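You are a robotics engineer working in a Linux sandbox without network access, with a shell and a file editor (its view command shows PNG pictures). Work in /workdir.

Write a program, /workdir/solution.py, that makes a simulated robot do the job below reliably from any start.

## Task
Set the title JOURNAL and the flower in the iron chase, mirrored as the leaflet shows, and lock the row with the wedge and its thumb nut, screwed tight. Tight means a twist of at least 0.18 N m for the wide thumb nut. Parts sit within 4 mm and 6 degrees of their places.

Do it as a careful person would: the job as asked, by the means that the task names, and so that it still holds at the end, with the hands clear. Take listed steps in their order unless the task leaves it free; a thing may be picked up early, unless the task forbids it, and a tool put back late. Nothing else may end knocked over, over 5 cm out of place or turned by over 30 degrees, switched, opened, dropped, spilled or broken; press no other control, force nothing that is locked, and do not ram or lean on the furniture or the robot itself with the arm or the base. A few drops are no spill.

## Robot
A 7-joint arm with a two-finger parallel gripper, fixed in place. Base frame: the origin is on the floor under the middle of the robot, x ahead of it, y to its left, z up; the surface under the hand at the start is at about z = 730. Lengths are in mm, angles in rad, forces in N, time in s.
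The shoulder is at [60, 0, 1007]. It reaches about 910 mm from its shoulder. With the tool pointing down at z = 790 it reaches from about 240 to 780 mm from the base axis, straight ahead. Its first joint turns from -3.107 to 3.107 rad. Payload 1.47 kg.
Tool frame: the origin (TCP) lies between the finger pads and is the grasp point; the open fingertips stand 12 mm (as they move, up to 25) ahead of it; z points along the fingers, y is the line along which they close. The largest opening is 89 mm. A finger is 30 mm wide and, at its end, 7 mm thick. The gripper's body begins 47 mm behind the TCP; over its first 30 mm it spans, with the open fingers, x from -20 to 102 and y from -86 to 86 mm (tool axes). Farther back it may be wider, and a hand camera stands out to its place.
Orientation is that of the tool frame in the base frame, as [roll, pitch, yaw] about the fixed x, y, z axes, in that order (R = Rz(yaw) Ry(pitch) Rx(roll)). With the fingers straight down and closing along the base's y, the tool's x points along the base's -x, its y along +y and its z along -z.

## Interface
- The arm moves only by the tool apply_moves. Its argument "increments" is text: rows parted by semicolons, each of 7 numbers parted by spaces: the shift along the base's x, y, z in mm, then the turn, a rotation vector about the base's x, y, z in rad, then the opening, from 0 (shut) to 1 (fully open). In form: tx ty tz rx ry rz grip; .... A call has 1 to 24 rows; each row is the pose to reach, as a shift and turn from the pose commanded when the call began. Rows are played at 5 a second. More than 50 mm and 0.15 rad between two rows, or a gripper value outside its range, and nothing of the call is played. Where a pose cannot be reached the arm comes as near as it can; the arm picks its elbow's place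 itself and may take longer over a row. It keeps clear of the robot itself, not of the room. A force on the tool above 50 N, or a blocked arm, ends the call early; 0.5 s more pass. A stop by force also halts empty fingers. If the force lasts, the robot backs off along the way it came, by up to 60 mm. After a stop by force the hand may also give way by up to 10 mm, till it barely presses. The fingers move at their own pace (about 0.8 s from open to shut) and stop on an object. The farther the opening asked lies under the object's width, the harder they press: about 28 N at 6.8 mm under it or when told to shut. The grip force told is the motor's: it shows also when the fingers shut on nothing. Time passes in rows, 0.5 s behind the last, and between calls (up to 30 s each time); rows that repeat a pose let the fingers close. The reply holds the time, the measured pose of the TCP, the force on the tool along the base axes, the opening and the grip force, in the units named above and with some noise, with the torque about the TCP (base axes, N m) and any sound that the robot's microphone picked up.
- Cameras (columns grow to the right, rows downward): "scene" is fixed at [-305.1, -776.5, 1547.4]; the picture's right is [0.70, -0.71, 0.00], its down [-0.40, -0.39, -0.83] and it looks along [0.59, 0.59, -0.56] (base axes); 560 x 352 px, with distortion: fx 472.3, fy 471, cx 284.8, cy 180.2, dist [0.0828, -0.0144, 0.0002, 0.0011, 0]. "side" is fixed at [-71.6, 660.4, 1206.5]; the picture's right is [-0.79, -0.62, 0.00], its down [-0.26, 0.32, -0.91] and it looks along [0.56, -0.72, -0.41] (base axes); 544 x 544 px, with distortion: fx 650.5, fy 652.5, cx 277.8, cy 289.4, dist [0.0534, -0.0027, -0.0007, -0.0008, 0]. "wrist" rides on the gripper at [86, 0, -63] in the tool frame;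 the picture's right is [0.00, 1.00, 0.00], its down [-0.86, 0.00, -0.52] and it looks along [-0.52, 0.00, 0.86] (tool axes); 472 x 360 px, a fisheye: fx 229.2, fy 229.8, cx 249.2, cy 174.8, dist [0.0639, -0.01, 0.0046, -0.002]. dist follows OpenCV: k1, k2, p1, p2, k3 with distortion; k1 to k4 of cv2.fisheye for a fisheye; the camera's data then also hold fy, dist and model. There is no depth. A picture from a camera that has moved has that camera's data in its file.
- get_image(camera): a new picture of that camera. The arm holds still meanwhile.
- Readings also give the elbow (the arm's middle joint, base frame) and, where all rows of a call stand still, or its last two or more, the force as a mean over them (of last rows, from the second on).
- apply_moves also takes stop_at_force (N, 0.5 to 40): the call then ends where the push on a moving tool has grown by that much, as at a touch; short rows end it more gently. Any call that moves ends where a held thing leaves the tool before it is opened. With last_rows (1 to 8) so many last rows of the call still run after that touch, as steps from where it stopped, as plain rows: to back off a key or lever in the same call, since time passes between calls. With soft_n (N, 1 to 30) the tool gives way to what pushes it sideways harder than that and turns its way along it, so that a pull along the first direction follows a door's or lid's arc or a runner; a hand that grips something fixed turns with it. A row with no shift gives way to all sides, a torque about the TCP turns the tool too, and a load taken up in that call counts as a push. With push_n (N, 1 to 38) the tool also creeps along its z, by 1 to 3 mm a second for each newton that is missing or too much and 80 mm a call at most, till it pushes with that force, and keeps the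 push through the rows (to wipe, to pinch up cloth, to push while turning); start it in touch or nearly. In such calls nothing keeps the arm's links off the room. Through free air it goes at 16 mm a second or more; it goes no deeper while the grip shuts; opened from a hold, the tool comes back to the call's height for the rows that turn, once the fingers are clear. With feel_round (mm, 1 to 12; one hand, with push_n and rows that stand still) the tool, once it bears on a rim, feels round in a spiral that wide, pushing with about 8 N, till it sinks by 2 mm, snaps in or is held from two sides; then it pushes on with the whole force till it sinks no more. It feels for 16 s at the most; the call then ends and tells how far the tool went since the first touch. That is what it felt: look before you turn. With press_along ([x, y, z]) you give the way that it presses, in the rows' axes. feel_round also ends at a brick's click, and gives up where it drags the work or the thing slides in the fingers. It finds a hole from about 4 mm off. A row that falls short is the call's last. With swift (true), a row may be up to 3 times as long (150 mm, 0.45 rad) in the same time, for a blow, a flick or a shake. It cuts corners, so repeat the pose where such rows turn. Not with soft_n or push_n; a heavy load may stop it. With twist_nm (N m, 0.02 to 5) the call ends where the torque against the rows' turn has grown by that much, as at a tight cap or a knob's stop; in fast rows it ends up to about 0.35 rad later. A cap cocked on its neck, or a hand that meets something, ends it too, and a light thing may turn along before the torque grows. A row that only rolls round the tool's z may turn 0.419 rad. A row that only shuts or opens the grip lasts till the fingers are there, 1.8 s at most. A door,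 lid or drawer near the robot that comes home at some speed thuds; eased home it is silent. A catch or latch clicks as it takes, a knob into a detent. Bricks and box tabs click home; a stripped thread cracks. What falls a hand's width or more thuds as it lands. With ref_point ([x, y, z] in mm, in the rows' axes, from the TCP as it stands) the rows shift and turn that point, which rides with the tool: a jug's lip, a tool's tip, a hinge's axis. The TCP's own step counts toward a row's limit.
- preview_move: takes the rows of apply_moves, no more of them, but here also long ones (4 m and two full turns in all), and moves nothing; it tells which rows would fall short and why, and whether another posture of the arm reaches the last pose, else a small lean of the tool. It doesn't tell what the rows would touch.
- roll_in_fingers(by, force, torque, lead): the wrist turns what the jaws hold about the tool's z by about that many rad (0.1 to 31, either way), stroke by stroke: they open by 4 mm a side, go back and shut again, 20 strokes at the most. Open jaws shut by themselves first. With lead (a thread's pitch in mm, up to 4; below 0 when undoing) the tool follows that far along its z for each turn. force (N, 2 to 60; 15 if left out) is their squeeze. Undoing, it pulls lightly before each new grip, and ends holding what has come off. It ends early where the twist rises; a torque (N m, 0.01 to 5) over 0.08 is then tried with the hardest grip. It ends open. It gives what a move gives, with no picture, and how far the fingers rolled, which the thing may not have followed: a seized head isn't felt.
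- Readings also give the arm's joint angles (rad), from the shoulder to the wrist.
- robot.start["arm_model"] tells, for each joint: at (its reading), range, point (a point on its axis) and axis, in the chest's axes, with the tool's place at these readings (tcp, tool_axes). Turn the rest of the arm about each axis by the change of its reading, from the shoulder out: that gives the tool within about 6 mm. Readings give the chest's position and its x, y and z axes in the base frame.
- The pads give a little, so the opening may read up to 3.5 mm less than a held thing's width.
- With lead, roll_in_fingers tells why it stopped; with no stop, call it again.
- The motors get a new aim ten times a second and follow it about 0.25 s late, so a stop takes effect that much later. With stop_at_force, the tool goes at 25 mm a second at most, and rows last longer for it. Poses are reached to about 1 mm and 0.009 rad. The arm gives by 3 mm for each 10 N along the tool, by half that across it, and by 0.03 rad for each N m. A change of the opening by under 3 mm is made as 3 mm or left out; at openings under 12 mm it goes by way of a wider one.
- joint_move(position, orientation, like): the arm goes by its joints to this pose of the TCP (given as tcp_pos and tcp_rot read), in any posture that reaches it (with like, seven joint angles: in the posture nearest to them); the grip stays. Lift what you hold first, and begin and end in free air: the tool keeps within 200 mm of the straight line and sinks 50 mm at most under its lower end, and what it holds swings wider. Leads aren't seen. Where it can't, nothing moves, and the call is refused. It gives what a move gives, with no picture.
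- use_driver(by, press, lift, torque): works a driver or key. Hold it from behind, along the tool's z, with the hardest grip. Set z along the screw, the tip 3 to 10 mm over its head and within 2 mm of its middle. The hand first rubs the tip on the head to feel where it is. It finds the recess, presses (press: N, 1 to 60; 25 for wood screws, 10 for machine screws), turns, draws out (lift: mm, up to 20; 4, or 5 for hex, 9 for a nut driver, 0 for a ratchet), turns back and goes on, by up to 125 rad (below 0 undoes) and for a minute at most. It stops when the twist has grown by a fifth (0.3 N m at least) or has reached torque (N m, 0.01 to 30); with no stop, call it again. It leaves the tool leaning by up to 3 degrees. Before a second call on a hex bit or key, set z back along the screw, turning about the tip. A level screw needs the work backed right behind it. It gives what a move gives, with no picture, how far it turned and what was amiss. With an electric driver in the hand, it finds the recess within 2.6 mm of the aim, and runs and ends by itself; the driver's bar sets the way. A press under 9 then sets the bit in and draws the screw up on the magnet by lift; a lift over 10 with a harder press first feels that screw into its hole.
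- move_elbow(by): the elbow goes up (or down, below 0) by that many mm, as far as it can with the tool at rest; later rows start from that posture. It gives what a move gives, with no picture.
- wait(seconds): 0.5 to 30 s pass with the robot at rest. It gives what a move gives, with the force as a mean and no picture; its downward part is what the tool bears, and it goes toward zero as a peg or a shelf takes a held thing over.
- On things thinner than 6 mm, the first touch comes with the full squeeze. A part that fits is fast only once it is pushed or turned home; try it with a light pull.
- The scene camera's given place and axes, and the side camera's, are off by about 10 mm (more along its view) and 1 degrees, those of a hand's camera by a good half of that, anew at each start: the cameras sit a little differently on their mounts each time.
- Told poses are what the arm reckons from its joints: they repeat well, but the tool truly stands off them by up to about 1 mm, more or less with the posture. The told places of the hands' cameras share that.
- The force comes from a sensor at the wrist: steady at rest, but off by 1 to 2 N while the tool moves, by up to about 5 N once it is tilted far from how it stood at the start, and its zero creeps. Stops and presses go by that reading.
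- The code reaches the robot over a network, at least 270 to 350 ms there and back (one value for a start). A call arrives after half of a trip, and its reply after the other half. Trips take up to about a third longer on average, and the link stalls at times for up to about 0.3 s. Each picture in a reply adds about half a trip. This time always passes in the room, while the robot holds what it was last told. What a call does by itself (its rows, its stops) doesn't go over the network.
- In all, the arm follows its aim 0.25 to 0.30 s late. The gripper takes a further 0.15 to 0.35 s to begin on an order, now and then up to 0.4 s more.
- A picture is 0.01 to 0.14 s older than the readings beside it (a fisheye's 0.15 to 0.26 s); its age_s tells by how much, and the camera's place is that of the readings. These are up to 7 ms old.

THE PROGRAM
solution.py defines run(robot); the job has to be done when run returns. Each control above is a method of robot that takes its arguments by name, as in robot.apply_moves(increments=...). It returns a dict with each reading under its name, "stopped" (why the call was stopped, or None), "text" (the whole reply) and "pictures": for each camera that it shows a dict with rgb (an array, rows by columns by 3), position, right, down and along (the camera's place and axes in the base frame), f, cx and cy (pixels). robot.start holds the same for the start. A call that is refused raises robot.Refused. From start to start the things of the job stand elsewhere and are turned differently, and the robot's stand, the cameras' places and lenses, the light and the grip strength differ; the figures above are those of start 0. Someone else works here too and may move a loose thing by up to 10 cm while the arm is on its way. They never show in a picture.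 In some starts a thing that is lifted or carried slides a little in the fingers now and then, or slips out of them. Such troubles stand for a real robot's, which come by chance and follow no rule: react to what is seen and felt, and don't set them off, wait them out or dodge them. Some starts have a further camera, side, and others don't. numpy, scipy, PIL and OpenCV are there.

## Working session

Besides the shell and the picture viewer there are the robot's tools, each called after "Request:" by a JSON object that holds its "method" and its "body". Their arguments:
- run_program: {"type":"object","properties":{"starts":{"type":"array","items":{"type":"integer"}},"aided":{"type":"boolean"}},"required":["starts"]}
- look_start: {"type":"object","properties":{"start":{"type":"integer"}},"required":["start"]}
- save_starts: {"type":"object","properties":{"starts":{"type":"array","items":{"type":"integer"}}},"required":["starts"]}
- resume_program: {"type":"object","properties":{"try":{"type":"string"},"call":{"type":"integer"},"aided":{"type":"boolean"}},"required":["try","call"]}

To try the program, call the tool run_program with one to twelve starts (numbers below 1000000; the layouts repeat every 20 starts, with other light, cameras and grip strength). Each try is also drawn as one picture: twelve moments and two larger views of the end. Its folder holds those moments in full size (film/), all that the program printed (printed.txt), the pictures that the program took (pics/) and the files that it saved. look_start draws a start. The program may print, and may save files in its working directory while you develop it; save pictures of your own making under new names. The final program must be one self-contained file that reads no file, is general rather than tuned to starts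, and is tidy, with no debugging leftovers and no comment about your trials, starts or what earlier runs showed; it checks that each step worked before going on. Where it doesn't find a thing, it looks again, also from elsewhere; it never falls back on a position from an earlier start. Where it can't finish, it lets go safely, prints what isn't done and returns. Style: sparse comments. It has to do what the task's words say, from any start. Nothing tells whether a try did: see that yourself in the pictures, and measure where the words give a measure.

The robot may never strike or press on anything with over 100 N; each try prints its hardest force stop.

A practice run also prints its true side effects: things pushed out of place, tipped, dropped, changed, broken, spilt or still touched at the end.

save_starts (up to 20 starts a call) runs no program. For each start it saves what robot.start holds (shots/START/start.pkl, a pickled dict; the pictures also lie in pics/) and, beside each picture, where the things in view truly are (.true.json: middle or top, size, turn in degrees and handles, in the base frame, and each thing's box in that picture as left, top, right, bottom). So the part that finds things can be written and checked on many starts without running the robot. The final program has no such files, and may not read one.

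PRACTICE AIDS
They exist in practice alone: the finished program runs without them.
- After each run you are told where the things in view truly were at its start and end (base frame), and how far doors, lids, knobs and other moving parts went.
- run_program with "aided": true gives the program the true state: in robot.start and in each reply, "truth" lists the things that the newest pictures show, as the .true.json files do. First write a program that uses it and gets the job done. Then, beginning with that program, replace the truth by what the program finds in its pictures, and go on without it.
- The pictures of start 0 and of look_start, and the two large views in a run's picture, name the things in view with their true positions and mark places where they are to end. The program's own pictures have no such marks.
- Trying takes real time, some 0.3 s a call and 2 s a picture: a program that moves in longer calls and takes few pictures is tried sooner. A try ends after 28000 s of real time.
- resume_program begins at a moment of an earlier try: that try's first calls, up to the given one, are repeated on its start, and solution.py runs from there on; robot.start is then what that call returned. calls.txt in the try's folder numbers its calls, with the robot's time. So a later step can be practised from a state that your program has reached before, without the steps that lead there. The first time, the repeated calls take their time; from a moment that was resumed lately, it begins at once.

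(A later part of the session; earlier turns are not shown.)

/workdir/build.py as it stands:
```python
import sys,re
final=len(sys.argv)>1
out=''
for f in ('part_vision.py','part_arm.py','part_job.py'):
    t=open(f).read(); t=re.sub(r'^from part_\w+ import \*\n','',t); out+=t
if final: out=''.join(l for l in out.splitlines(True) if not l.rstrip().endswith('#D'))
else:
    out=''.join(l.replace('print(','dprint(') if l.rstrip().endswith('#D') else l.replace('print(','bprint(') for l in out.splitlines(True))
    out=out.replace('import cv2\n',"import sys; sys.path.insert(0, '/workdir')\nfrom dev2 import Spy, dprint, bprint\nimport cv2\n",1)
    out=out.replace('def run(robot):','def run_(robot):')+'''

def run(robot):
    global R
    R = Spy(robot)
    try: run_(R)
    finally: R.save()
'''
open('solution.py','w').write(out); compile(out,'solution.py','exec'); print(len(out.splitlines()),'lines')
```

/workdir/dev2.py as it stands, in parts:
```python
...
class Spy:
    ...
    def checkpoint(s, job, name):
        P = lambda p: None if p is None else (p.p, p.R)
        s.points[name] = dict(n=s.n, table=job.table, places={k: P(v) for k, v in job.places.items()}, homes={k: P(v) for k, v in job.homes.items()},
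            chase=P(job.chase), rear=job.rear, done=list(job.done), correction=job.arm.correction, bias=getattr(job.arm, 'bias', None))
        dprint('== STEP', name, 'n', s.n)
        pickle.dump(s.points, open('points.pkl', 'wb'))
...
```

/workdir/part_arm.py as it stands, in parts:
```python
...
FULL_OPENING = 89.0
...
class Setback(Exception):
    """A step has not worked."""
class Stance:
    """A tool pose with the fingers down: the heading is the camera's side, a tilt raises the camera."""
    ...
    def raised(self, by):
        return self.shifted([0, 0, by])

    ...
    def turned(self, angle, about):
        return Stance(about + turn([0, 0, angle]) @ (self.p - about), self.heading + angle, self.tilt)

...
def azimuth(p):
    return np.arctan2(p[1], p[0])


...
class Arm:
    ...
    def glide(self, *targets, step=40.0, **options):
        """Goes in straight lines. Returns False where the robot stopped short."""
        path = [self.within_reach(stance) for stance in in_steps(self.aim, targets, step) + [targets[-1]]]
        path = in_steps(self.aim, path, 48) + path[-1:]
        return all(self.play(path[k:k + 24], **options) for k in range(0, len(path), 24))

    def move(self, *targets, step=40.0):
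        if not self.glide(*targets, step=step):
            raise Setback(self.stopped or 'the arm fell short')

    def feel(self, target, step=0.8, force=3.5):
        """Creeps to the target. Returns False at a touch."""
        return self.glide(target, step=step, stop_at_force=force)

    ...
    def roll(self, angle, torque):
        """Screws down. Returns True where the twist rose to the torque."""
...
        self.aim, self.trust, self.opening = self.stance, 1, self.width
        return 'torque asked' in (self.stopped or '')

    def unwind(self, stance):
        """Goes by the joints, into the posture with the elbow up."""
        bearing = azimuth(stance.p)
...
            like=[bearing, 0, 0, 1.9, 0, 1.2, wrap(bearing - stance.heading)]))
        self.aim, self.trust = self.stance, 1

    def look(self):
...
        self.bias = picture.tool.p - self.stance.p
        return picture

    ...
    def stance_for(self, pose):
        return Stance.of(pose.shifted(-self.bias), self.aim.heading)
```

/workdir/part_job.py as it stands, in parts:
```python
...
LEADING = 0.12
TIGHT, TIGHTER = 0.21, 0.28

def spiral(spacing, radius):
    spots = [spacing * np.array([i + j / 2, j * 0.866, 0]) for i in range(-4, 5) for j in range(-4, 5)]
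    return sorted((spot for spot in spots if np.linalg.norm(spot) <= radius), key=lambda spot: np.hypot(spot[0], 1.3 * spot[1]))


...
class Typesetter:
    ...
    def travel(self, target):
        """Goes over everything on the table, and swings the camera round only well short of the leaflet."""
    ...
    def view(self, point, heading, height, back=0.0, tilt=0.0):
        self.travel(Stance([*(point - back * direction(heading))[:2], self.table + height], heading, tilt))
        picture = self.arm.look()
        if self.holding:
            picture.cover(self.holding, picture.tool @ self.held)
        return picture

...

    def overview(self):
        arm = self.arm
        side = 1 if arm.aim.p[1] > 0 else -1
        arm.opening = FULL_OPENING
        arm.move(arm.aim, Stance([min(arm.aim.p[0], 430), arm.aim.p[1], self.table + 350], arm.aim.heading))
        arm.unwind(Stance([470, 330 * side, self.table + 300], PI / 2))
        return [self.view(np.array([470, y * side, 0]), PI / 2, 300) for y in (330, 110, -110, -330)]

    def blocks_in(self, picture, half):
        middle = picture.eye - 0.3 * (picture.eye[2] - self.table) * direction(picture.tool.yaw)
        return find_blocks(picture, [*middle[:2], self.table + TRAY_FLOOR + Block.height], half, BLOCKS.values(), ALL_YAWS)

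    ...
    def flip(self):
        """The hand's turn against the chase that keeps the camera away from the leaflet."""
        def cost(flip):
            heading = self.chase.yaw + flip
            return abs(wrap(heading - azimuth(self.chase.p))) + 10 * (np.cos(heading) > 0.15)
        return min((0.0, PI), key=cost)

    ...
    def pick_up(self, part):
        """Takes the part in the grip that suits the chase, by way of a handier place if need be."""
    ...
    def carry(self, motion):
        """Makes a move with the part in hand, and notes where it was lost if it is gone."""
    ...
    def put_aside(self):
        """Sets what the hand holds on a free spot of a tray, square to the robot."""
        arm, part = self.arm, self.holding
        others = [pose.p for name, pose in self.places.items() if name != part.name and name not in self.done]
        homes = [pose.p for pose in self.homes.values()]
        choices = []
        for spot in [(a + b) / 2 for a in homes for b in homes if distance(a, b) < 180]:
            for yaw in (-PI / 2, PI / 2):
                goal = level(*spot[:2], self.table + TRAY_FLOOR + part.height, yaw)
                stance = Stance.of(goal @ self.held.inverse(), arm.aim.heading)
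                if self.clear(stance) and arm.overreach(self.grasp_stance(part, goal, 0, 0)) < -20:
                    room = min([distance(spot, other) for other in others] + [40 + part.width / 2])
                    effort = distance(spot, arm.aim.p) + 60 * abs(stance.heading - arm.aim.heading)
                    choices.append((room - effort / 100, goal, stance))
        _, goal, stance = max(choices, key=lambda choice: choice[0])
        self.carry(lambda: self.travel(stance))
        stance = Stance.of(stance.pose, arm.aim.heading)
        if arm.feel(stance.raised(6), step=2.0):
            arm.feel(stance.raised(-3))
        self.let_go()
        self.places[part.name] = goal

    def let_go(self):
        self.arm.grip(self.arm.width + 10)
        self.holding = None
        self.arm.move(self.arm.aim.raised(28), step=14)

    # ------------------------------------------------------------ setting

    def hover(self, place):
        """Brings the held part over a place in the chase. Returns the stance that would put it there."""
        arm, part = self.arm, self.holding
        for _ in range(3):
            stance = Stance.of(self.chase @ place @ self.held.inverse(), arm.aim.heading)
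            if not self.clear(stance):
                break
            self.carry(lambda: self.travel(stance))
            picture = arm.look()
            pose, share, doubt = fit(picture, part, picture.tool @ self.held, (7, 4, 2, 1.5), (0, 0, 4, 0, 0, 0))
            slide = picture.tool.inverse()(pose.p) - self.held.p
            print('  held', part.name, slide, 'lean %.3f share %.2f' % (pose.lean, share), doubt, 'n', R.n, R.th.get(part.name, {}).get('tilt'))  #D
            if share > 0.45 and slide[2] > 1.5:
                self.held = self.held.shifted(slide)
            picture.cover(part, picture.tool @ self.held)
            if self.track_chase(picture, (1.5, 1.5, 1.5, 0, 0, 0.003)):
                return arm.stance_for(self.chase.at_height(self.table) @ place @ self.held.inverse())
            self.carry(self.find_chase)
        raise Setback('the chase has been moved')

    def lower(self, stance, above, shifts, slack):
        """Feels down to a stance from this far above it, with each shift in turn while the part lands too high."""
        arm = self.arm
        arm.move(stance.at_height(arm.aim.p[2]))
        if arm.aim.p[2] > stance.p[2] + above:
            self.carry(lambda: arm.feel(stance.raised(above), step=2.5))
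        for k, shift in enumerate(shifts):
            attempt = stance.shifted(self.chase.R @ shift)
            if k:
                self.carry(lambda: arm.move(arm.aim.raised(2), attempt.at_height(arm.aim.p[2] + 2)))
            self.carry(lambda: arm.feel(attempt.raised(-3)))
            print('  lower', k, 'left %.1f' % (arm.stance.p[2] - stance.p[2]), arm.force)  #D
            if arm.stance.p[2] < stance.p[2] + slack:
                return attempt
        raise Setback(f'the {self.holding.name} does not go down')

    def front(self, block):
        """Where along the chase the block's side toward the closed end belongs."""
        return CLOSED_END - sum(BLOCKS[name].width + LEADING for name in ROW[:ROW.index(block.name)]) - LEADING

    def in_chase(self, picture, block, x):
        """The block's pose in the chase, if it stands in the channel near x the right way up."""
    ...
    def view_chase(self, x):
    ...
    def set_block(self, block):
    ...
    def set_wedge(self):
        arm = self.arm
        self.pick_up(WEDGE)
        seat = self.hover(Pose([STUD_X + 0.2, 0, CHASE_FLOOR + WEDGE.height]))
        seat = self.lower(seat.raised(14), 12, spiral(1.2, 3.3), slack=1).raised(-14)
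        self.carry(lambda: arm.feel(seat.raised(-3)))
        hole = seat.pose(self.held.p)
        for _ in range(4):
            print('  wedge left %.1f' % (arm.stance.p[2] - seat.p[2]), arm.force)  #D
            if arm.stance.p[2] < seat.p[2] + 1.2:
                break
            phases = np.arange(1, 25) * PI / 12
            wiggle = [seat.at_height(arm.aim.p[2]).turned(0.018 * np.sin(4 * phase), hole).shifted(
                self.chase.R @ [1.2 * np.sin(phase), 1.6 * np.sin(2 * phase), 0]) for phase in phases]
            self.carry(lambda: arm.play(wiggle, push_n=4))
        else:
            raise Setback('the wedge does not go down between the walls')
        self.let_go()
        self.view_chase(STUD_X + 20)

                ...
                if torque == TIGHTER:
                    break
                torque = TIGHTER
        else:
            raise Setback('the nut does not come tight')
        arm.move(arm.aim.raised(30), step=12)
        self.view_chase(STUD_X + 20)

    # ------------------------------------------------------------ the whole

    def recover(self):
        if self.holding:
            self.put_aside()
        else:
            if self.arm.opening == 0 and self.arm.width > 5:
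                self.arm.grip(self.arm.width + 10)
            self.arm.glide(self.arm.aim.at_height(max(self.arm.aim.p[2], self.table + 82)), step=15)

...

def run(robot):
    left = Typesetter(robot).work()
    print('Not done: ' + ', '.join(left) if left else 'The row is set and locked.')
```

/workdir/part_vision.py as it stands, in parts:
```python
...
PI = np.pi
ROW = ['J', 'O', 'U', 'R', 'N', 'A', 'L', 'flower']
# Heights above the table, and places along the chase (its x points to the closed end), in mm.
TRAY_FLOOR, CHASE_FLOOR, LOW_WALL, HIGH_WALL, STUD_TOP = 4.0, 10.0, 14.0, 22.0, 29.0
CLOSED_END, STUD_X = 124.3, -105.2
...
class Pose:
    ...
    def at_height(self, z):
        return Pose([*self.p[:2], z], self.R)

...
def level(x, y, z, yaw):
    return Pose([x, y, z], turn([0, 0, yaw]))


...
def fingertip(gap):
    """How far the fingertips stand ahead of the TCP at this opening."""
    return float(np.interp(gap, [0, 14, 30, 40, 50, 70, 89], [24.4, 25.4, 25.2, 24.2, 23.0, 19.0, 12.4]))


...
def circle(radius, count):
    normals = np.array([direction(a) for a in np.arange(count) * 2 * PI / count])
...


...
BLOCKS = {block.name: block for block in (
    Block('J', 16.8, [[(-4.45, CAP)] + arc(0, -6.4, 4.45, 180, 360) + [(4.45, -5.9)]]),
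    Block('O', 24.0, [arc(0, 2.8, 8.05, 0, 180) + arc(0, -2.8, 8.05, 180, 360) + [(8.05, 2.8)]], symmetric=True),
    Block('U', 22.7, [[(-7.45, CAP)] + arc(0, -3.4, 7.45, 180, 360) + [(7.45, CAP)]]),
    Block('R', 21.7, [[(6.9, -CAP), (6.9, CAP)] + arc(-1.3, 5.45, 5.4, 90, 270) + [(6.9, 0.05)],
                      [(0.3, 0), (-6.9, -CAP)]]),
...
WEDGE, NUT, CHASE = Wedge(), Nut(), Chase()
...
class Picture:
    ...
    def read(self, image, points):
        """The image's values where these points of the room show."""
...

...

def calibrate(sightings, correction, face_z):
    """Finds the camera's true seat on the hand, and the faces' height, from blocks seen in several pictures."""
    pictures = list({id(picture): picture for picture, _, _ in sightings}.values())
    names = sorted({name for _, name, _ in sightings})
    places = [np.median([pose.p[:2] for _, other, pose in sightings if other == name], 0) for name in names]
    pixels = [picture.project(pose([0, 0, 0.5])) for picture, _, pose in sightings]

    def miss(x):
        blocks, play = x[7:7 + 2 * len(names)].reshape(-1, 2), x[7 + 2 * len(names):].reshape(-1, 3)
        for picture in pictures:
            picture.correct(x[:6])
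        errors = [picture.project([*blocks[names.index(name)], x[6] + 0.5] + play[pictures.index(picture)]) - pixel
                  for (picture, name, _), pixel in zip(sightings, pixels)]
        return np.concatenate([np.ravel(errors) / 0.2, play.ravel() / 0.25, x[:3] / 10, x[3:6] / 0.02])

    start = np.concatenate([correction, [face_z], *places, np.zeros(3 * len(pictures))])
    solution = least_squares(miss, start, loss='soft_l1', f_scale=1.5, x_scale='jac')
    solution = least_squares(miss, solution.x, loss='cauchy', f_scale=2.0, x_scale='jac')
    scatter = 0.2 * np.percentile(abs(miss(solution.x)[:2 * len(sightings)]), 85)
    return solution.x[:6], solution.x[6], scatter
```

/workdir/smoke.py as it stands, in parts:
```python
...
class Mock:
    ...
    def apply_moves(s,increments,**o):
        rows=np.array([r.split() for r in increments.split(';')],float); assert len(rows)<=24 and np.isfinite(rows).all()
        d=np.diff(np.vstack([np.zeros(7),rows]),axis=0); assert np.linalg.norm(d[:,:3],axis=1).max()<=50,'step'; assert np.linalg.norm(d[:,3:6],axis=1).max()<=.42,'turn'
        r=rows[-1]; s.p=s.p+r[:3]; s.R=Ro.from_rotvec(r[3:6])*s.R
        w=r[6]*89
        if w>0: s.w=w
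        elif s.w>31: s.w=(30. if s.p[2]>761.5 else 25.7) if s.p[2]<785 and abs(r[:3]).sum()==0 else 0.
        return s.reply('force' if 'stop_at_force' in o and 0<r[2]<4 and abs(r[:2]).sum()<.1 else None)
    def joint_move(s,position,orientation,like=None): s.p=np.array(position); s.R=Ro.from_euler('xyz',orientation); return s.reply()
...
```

```bash
cd /workdir; python3 - <<'EOF'
s=open('part_vision.py').read()
s=s.replace('''def calibrate(''','''def tint(picture, chase, points):
    """The colour at these points of the chase, as a multiple of the iron's."""
    iron = [[STUD_X + x, y, LOW_WALL] for x in (0, 10, 20, 30) for y in (-25, 25)]
    colour, iron = (np.median(picture.read(picture.rgb, chase(where)), 0) + 1 for where in (points, iron))
    return colour / iron


def shows_wedge(picture, chase):
    red, _, blue = tint(picture, chase, circle(5, 8)[0] + [STUD_X + 26, 0, CHASE_FLOOR + WEDGE.height])
    return red > 1.25 * blue


def shows_nut(picture, chase):
    _, green, blue = tint(picture, chase, circle(8, 12)[0] + [STUD_X, 0, NUT_TOP + 2])
    return blue < 0.52 * green


def calibrate(''')
s=s.replace("TRAY_FLOOR, CHASE_FLOOR, LOW_WALL, HIGH_WALL, STUD_TOP = 4.0, 10.0, 14.0, 22.0, 29.0","TRAY_FLOOR, CHASE_FLOOR, LOW_WALL, HIGH_WALL, STUD_TOP, NUT_TOP = 4.0, 10.0, 14.0, 22.0, 29.0, 32.0")
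open('part_vision.py','w').write(s)

s=open('part_job.py').read()
def sub(a,b,new):
    global s
    i=s.index(a); j=s.index(b,i); s=s[:i]+new+s[j:]
s=s.replace("TIGHT, TIGHTER = 0.21, 0.28","TIGHT, TIGHTER = 0.20, 0.28")
sub("    def overview(self):","    def blocks_in",'''    def stand_back(self):
        arm = self.arm
        arm.move(arm.aim.at_height(max(arm.aim.p[2], self.table + 82)), step=15)
        arm.opening = FULL_OPENING
        arm.move(Stance([min(arm.aim.p[0], 430), arm.aim.p[1], self.table + 350], arm.aim.heading))

    def overview(self):
        side = 1 if self.arm.aim.p[1] > 0 else -1
        self.stand_back()
        self.arm.unwind(Stance([470, 330 * side, self.table + 300], PI / 2))
        return [self.view(np.array([470, y * side, 0]), PI / 2, 300) for y in (330, 110, -110, -330)]

''')
s=s.replace('''            self.carry(lambda: arm.feel(attempt.raised(-3)))
''','''            self.carry(lambda: arm.feel(attempt.raised(-5)))
            if not arm.stopped:
                raise Setback(f'the {self.holding.name} met nothing where the chase was')
''')
s=s.replace('''        seat = self.lower(seat.raised(14), 12, spiral(1.2, 3.3), slack=1).raised(-14)
        self.carry(lambda: arm.feel(seat.raised(-3)))
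''','''        seat = self.lower(seat, 26, spiral(1.2, 3.3), slack=13)
''')
sub("        self.let_go()\n        self.view_chase(STUD_X + 20)","    # ------------------------------------------------------------ the whole",'''        self.let_go()
        self.places['wedge'] = self.chase @ Pose([STUD_X, 0, CHASE_FLOOR + WEDGE.height])
        if not shows_wedge(self.view_chase(STUD_X + 20), self.chase):
            raise Setback('the wedge does not lie in its place')

    def stroke_heading(self):
        """Where a stroke on the nut begins, so that the camera stays clear of the leaflet."""
        return azimuth(self.chase.p) + 1.1 + STROKE

    def start_nut(self):
        """Turns the nut on the stud until a light pull finds it caught."""
        arm = self.arm
        self.pick_up(NUT)
        yaw = self.stroke_heading() - self.flip() - self.chase.yaw
        start = self.hover(level(STUD_X, 0, STUD_TOP - 1 + NUT.height, yaw))
        for spot in spiral(1.2, 2.5):
            stance = self.lower(start, 6, [spot], slack=5).at_height(arm.stance.p[2])
            middle = stance.pose(self.held.p)
            rows = [stance.turned(-STROKE * share, middle).raised(-0.3 - 0.24 * share) for share in np.arange(1, 13) / 12]
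            self.carry(lambda: arm.glide(*rows, twist_nm=0.15))
            R.say('turned')  #D
            self.carry(lambda: arm.feel(arm.aim.raised(3), step=0.4, force=3))
            if arm.stopped:
                R.say('caught')  #D
                return self.let_go()
            self.carry(lambda: arm.move(stance.raised(6)))
        raise Setback('the nut does not take the thread')

    def over_stud(self, opening, height):
        """Brings the hand over the stud. Returns the stance that has the fingertips at this height."""
        tips = self.chase.at_height(self.table)([STUD_X, 0, height])
        stance = Stance(tips, self.stroke_heading()).raised(fingertip(opening))
        self.arm.opening = opening
        self.travel(stance)
        self.arm.look()
        return self.arm.stance_for(stance.pose)

    def tighten_nut(self):
        arm = self.arm
        stance = self.over_stud(NUT.width + 12, NUT_TOP - 7)
        if not arm.feel(stance, step=1.5):
            raise Setback('the fingers met something beside the nut')
        for _ in range(32):
            arm.move(stance)
            if arm.roll(STROKE, TIGHT):
                break
        else:
            raise Setback('the nut does not come tight')
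        R.say('tight after %d' % _)  #D
        arm.move(stance)
        arm.roll(STROKE, TIGHTER)
        R.say('tighter')  #D
        arm.move(arm.aim.raised(30), step=12)

    def set_nut(self):
        if 'wedge' in self.done and not shows_nut(self.view_chase(STUD_X + 20), self.chase):
            self.start_nut()
            if not shows_nut(self.view_chase(STUD_X + 20), self.chase):
                raise Setback('the nut has not stayed on the stud')
        self.tighten_nut()
        self.view_chase(STUD_X + 20)
        top = self.over_stud(0, NUT_TOP)
        self.arm.feel(top.raised(8), step=2.5)
        self.arm.feel(top.raised(-4))
        print('  nut top %.1f' % (self.arm.stance.p[2] - top.p[2]), self.arm.stopped is not None)  #D
        if not self.arm.stopped or self.arm.stance.p[2] > top.p[2] + 2:
            raise Setback('the nut is not down on the wedge')

    def proofread(self):
        for name in ROW:
            block = BLOCKS[name]
            x = self.front(block) - block.width / 2
            if name in ('J', 'R', 'L'):
                picture = self.view_chase(x - 20)
            pose = self.in_chase(picture, block, x)
            print('  proof', name, pose and pose.p[:2] - [x, 0])  #D
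            if not pose or abs(pose.p[0] - x) > 3:
                raise Setback(f'the {name} is not seen in its place')

''')
s=s.replace("if 'wedge' in self.done and not shows_nut","if not shows_nut")
s=s.replace("TIGHT, TIGHTER = 0.20, 0.28","STROKE = 1.5\nTIGHT, TIGHTER = 0.20, 0.28")
sub("    def recover(self):","def run(",'''    def recover(self, again):
        """Frees the hand after a setback; after a repeated one, the arm also takes a fresh posture."""
        arm = self.arm
        if self.holding:
            self.put_aside()
        elif arm.opening == 0 and arm.width > 5:
            self.let_go()
        if again:
            self.stand_back()
            arm.unwind(Stance([400, arm.aim.p[1], arm.aim.p[2]], azimuth(arm.aim.p) + PI / 2))

    def attempt(self, name, step):
        for count in range(5):
            try:
                if count:
                    self.recover(count > 1)
                step()
                self.done.append(name)
                return True
            except Setback as setback:
                print(f'{name}: {setback}')
                R.say('SETBACK')  #D
        return False

    def leave(self):
        for step in (lambda: self.recover(False), self.stand_back):
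            try:
                step()
            except Setback as setback:
                print(f'leaving: {setback}')

    def work(self):
        """Returns the steps that are not done."""
        steps = [('survey', self.survey)] + [(name, lambda name=name: self.set_block(BLOCKS[name])) for name in ROW]
        steps += [('wedge', self.set_wedge), ('nut', self.set_nut), ('last look', self.proofread)]
        for name, step in steps:
            if name in self.done: continue  #D
            R.checkpoint(self, name)  #D
            if not self.attempt(name, step):
                break
        self.leave()
        return [name for name, _ in steps if name not in self.done]


''')
open('part_job.py','w').write(s)
s=open('smoke.py').read()
s=s.replace("s.p[2]>761.5","s.p[2]>762.5").replace("'force' if 'stop_at_force' in o and 0<r[2]<4 and abs(r[:2]).sum()<.1 else None","'force' if 'stop_at_force' in o and (0<r[2]<4 and abs(r[:2]).sum()<.1 or r[2]<0 and abs(d[-2,2])<.81 and len(rows)<24) else None")
open('smoke.py','w').write(s)
EOF
python3 build.py; python3 smoke.py 021_start15;  grep "STEP" /tmp/smoke/trace.txt | tr '\n' ' '
```

```text
1228 lines
wedge: the arm fell short
wedge: the arm fell short
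wedge: the arm fell short
wedge: the arm fell short
wedge: the arm fell short
Not done: wedge, nut, last look
== STEP survey n 0 == STEP J n 36 == STEP O n 61 == STEP U n 86 == STEP R n 111 == STEP N n 136 == STEP A n 161 == STEP L n 188 == STEP flower n 213 == STEP wedge n 238 
```

```bash
cd /workdir && ls && wc -l part_*.py && cat part_arm.py
```

```text
__pycache__
build.py
crops.py
dev2.py
devlib.py
fix0.npy
logsheet.py
mk_test.py
ov.py
part_arm.py
part_job.py
part_vision.py
pics
runs
sheet.py
shots
smoke.py
solution.py
start0
t1.py
t10.py
t2.py
t3.py
t4.py
t5.py
t6.py
t7.py
t8.py
t9.py
tw.py
v
vis.py
  151 part_arm.py
  570 part_job.py
  500 part_vision.py
 1221 total
from part_vision import *


# ---------------------------------------------------------------- the arm

FULL_OPENING = 89.0
ARM_LENGTH, WRIST_OFFSET, HAND_LENGTH = 636.0, 76.0, 247.0


class Setback(Exception):
    """A step has not worked."""


class Stance:
    """A tool pose with the fingers down: the heading is the camera's side, a tilt raises the camera."""

    def __init__(self, p, heading, tilt=0.0):
        self.p, self.heading, self.tilt = np.array(p, float), heading, tilt
        self.pose = Pose(p, turn([0, 0, heading]) @ np.diag([1.0, -1, -1]) @ turn([0, tilt, 0]))

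    @staticmethod
    def of(pose, rough_heading):
        heading = np.arctan2(pose.R[0, 1], -pose.R[1, 1])
        return Stance(pose.p, rough_heading + wrap(heading - rough_heading), np.arctan2(pose.R[2, 0], -pose.R[2, 2]))

    def shifted(self, by):
        return Stance(self.p + by, self.heading, self.tilt)

    def raised(self, by):
        return self.shifted([0, 0, by])

    def at_height(self, z):
        return self.raised(z - self.p[2])

    def turned(self, angle, about):
        return Stance(about + turn([0, 0, angle]) @ (self.p - about), self.heading + angle, self.tilt)

    def toward(self, other, share):
        return Stance(self.p + share * (other.p - self.p), self.heading + share * (other.heading - self.heading),
                      self.tilt + share * (other.tilt - self.tilt))


def azimuth(p):
    return np.arctan2(p[1], p[0])


def distance(a, b):
    return float(np.hypot(a[0] - b[0], a[1] - b[1]))


def in_steps(start, targets, step):
    path = []
    for target in targets:
        swing = np.hypot(target.heading - start.heading, target.tilt - start.tilt)
        count = int(np.ceil(max(np.linalg.norm(target.p - start.p) / step, swing / 0.13) - 1e-3))
        path += [start.toward(target, (k + 1) / count) for k in range(count)]
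        start = target
    return path


class Arm:
    def __init__(self, robot):
        self.robot, self.correction = robot, np.zeros(6)
        self.shoulder = np.add(robot.start['chest position'], robot.start['arm_model']['point'][0])
        self.read(robot.start)
        self.aim, self.trust, self.opening = self.stance, 1, self.width

    def read(self, reply):
        self.stopped, self.width = reply.get('stopped'), reply['gripper_width']
        self.force, self.torque = np.array(reply['wrist_force']), np.array(reply['wrist_torque'])
        self.joints = np.array(reply['joint angles'])
        pose = Pose(reply['tcp_pos'], Rotation.from_euler('xyz', reply['tcp_rot']).as_matrix())
        self.stance = Stance.of(pose, azimuth(pose.p) - self.joints[6])

    def call(self, control, **arguments):
        try:
            return getattr(self.robot, control)(**arguments)
        except self.robot.Refused as refusal:
            raise Setback(f'the robot refused: {refusal}')

    def overreach(self, stance):
        axis = stance.pose.R[:, 2]
        wrist = stance.p - HAND_LENGTH * axis - self.shoulder
        return np.hypot(np.linalg.norm(np.cross(wrist, axis)) - WRIST_OFFSET, wrist @ axis) - ARM_LENGTH

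    def within_reach(self, stance):
        while self.overreach(stance) > 0:
            stance = stance.shifted(-3 * direction(azimuth(stance.p - self.shoulder)))
        return stance

    def play(self, stances, **options):
        """Plays rows, and keeps track of the commanded pose, which the readings show only roughly."""
        rows = []
        for stance in stances:
            spin = Rotation.from_matrix(stance.pose.R @ self.aim.pose.R.T).as_rotvec()
            numbers = [*(stance.p - self.aim.p), *spin, np.clip(self.opening / FULL_OPENING, 0, 1)]
            rows.append(' '.join(f'{number:.4f}' for number in numbers))
        self.read(self.call('apply_moves', increments=';'.join(rows), **options))
        last = stances[-1]
        seen = Stance.of(self.stance.pose, self.stance.heading if self.stopped else last.heading)
        off = np.linalg.norm(seen.p - last.p) + 60 * np.hypot(seen.heading - last.heading, seen.tilt - last.tilt)
        if self.stopped or off > 4:
            self.aim, self.trust = seen, 1
            return False
        self.trust = min(self.trust + 1, 8)
        self.aim = last.toward(seen, 1 / self.trust if np.linalg.norm(self.force) < 3 else 0)
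        return True

    def glide(self, *targets, step=40.0, **options):
        """Goes in straight lines. Returns False where the robot stopped short."""
        path = [self.within_reach(stance) for stance in in_steps(self.aim, targets, step) + [targets[-1]]]
        path = in_steps(self.aim, path, 48) + path[-1:]
        return all(self.play(path[k:k + 24], **options) for k in range(0, len(path), 24))

    def move(self, *targets, step=40.0):
        if not self.glide(*targets, step=step):
            raise Setback(self.stopped or 'the arm fell short')

    def feel(self, target, step=0.8, force=3.5):
        """Creeps to the target. Returns False at a touch."""
        return self.glide(target, step=step, stop_at_force=force)

    def grip(self, opening):
        self.opening = opening
        self.play([self.aim] * 3)

    def roll(self, angle, torque):
        """Screws down. Returns True where the twist rose to the torque."""
        self.read(self.call('roll_in_fingers', by=angle, force=60, torque=torque, lead=1.0))
        self.aim, self.trust, self.opening = self.stance, 1, self.width
        return 'torque asked' in (self.stopped or '')

    def unwind(self, stance):
        """Goes by the joints, into the posture with the elbow up."""
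        bearing = azimuth(stance.p)
        self.read(self.call(
            'joint_move', position=stance.p.tolist(), orientation=Rotation.from_matrix(stance.pose.R).as_euler('xyz').tolist(),
            like=[bearing, 0, 0, 1.9, 0, 1.2, wrap(bearing - stance.heading)]))
        self.aim, self.trust = self.stance, 1

    def look(self):
        picture = Picture(self.call('get_image', camera='wrist')['pictures']['wrist'], self.width, self.correction)
        self.bias = picture.tool.p - self.stance.p
        return picture

    def as_seen(self):
        """The tool's pose in the camera's reckoning, which differs a little from the readings."""
        return self.stance.pose.shifted(self.bias)

    def stance_for(self, pose):
        return Stance.of(pose.shifted(-self.bias), self.aim.heading)
```

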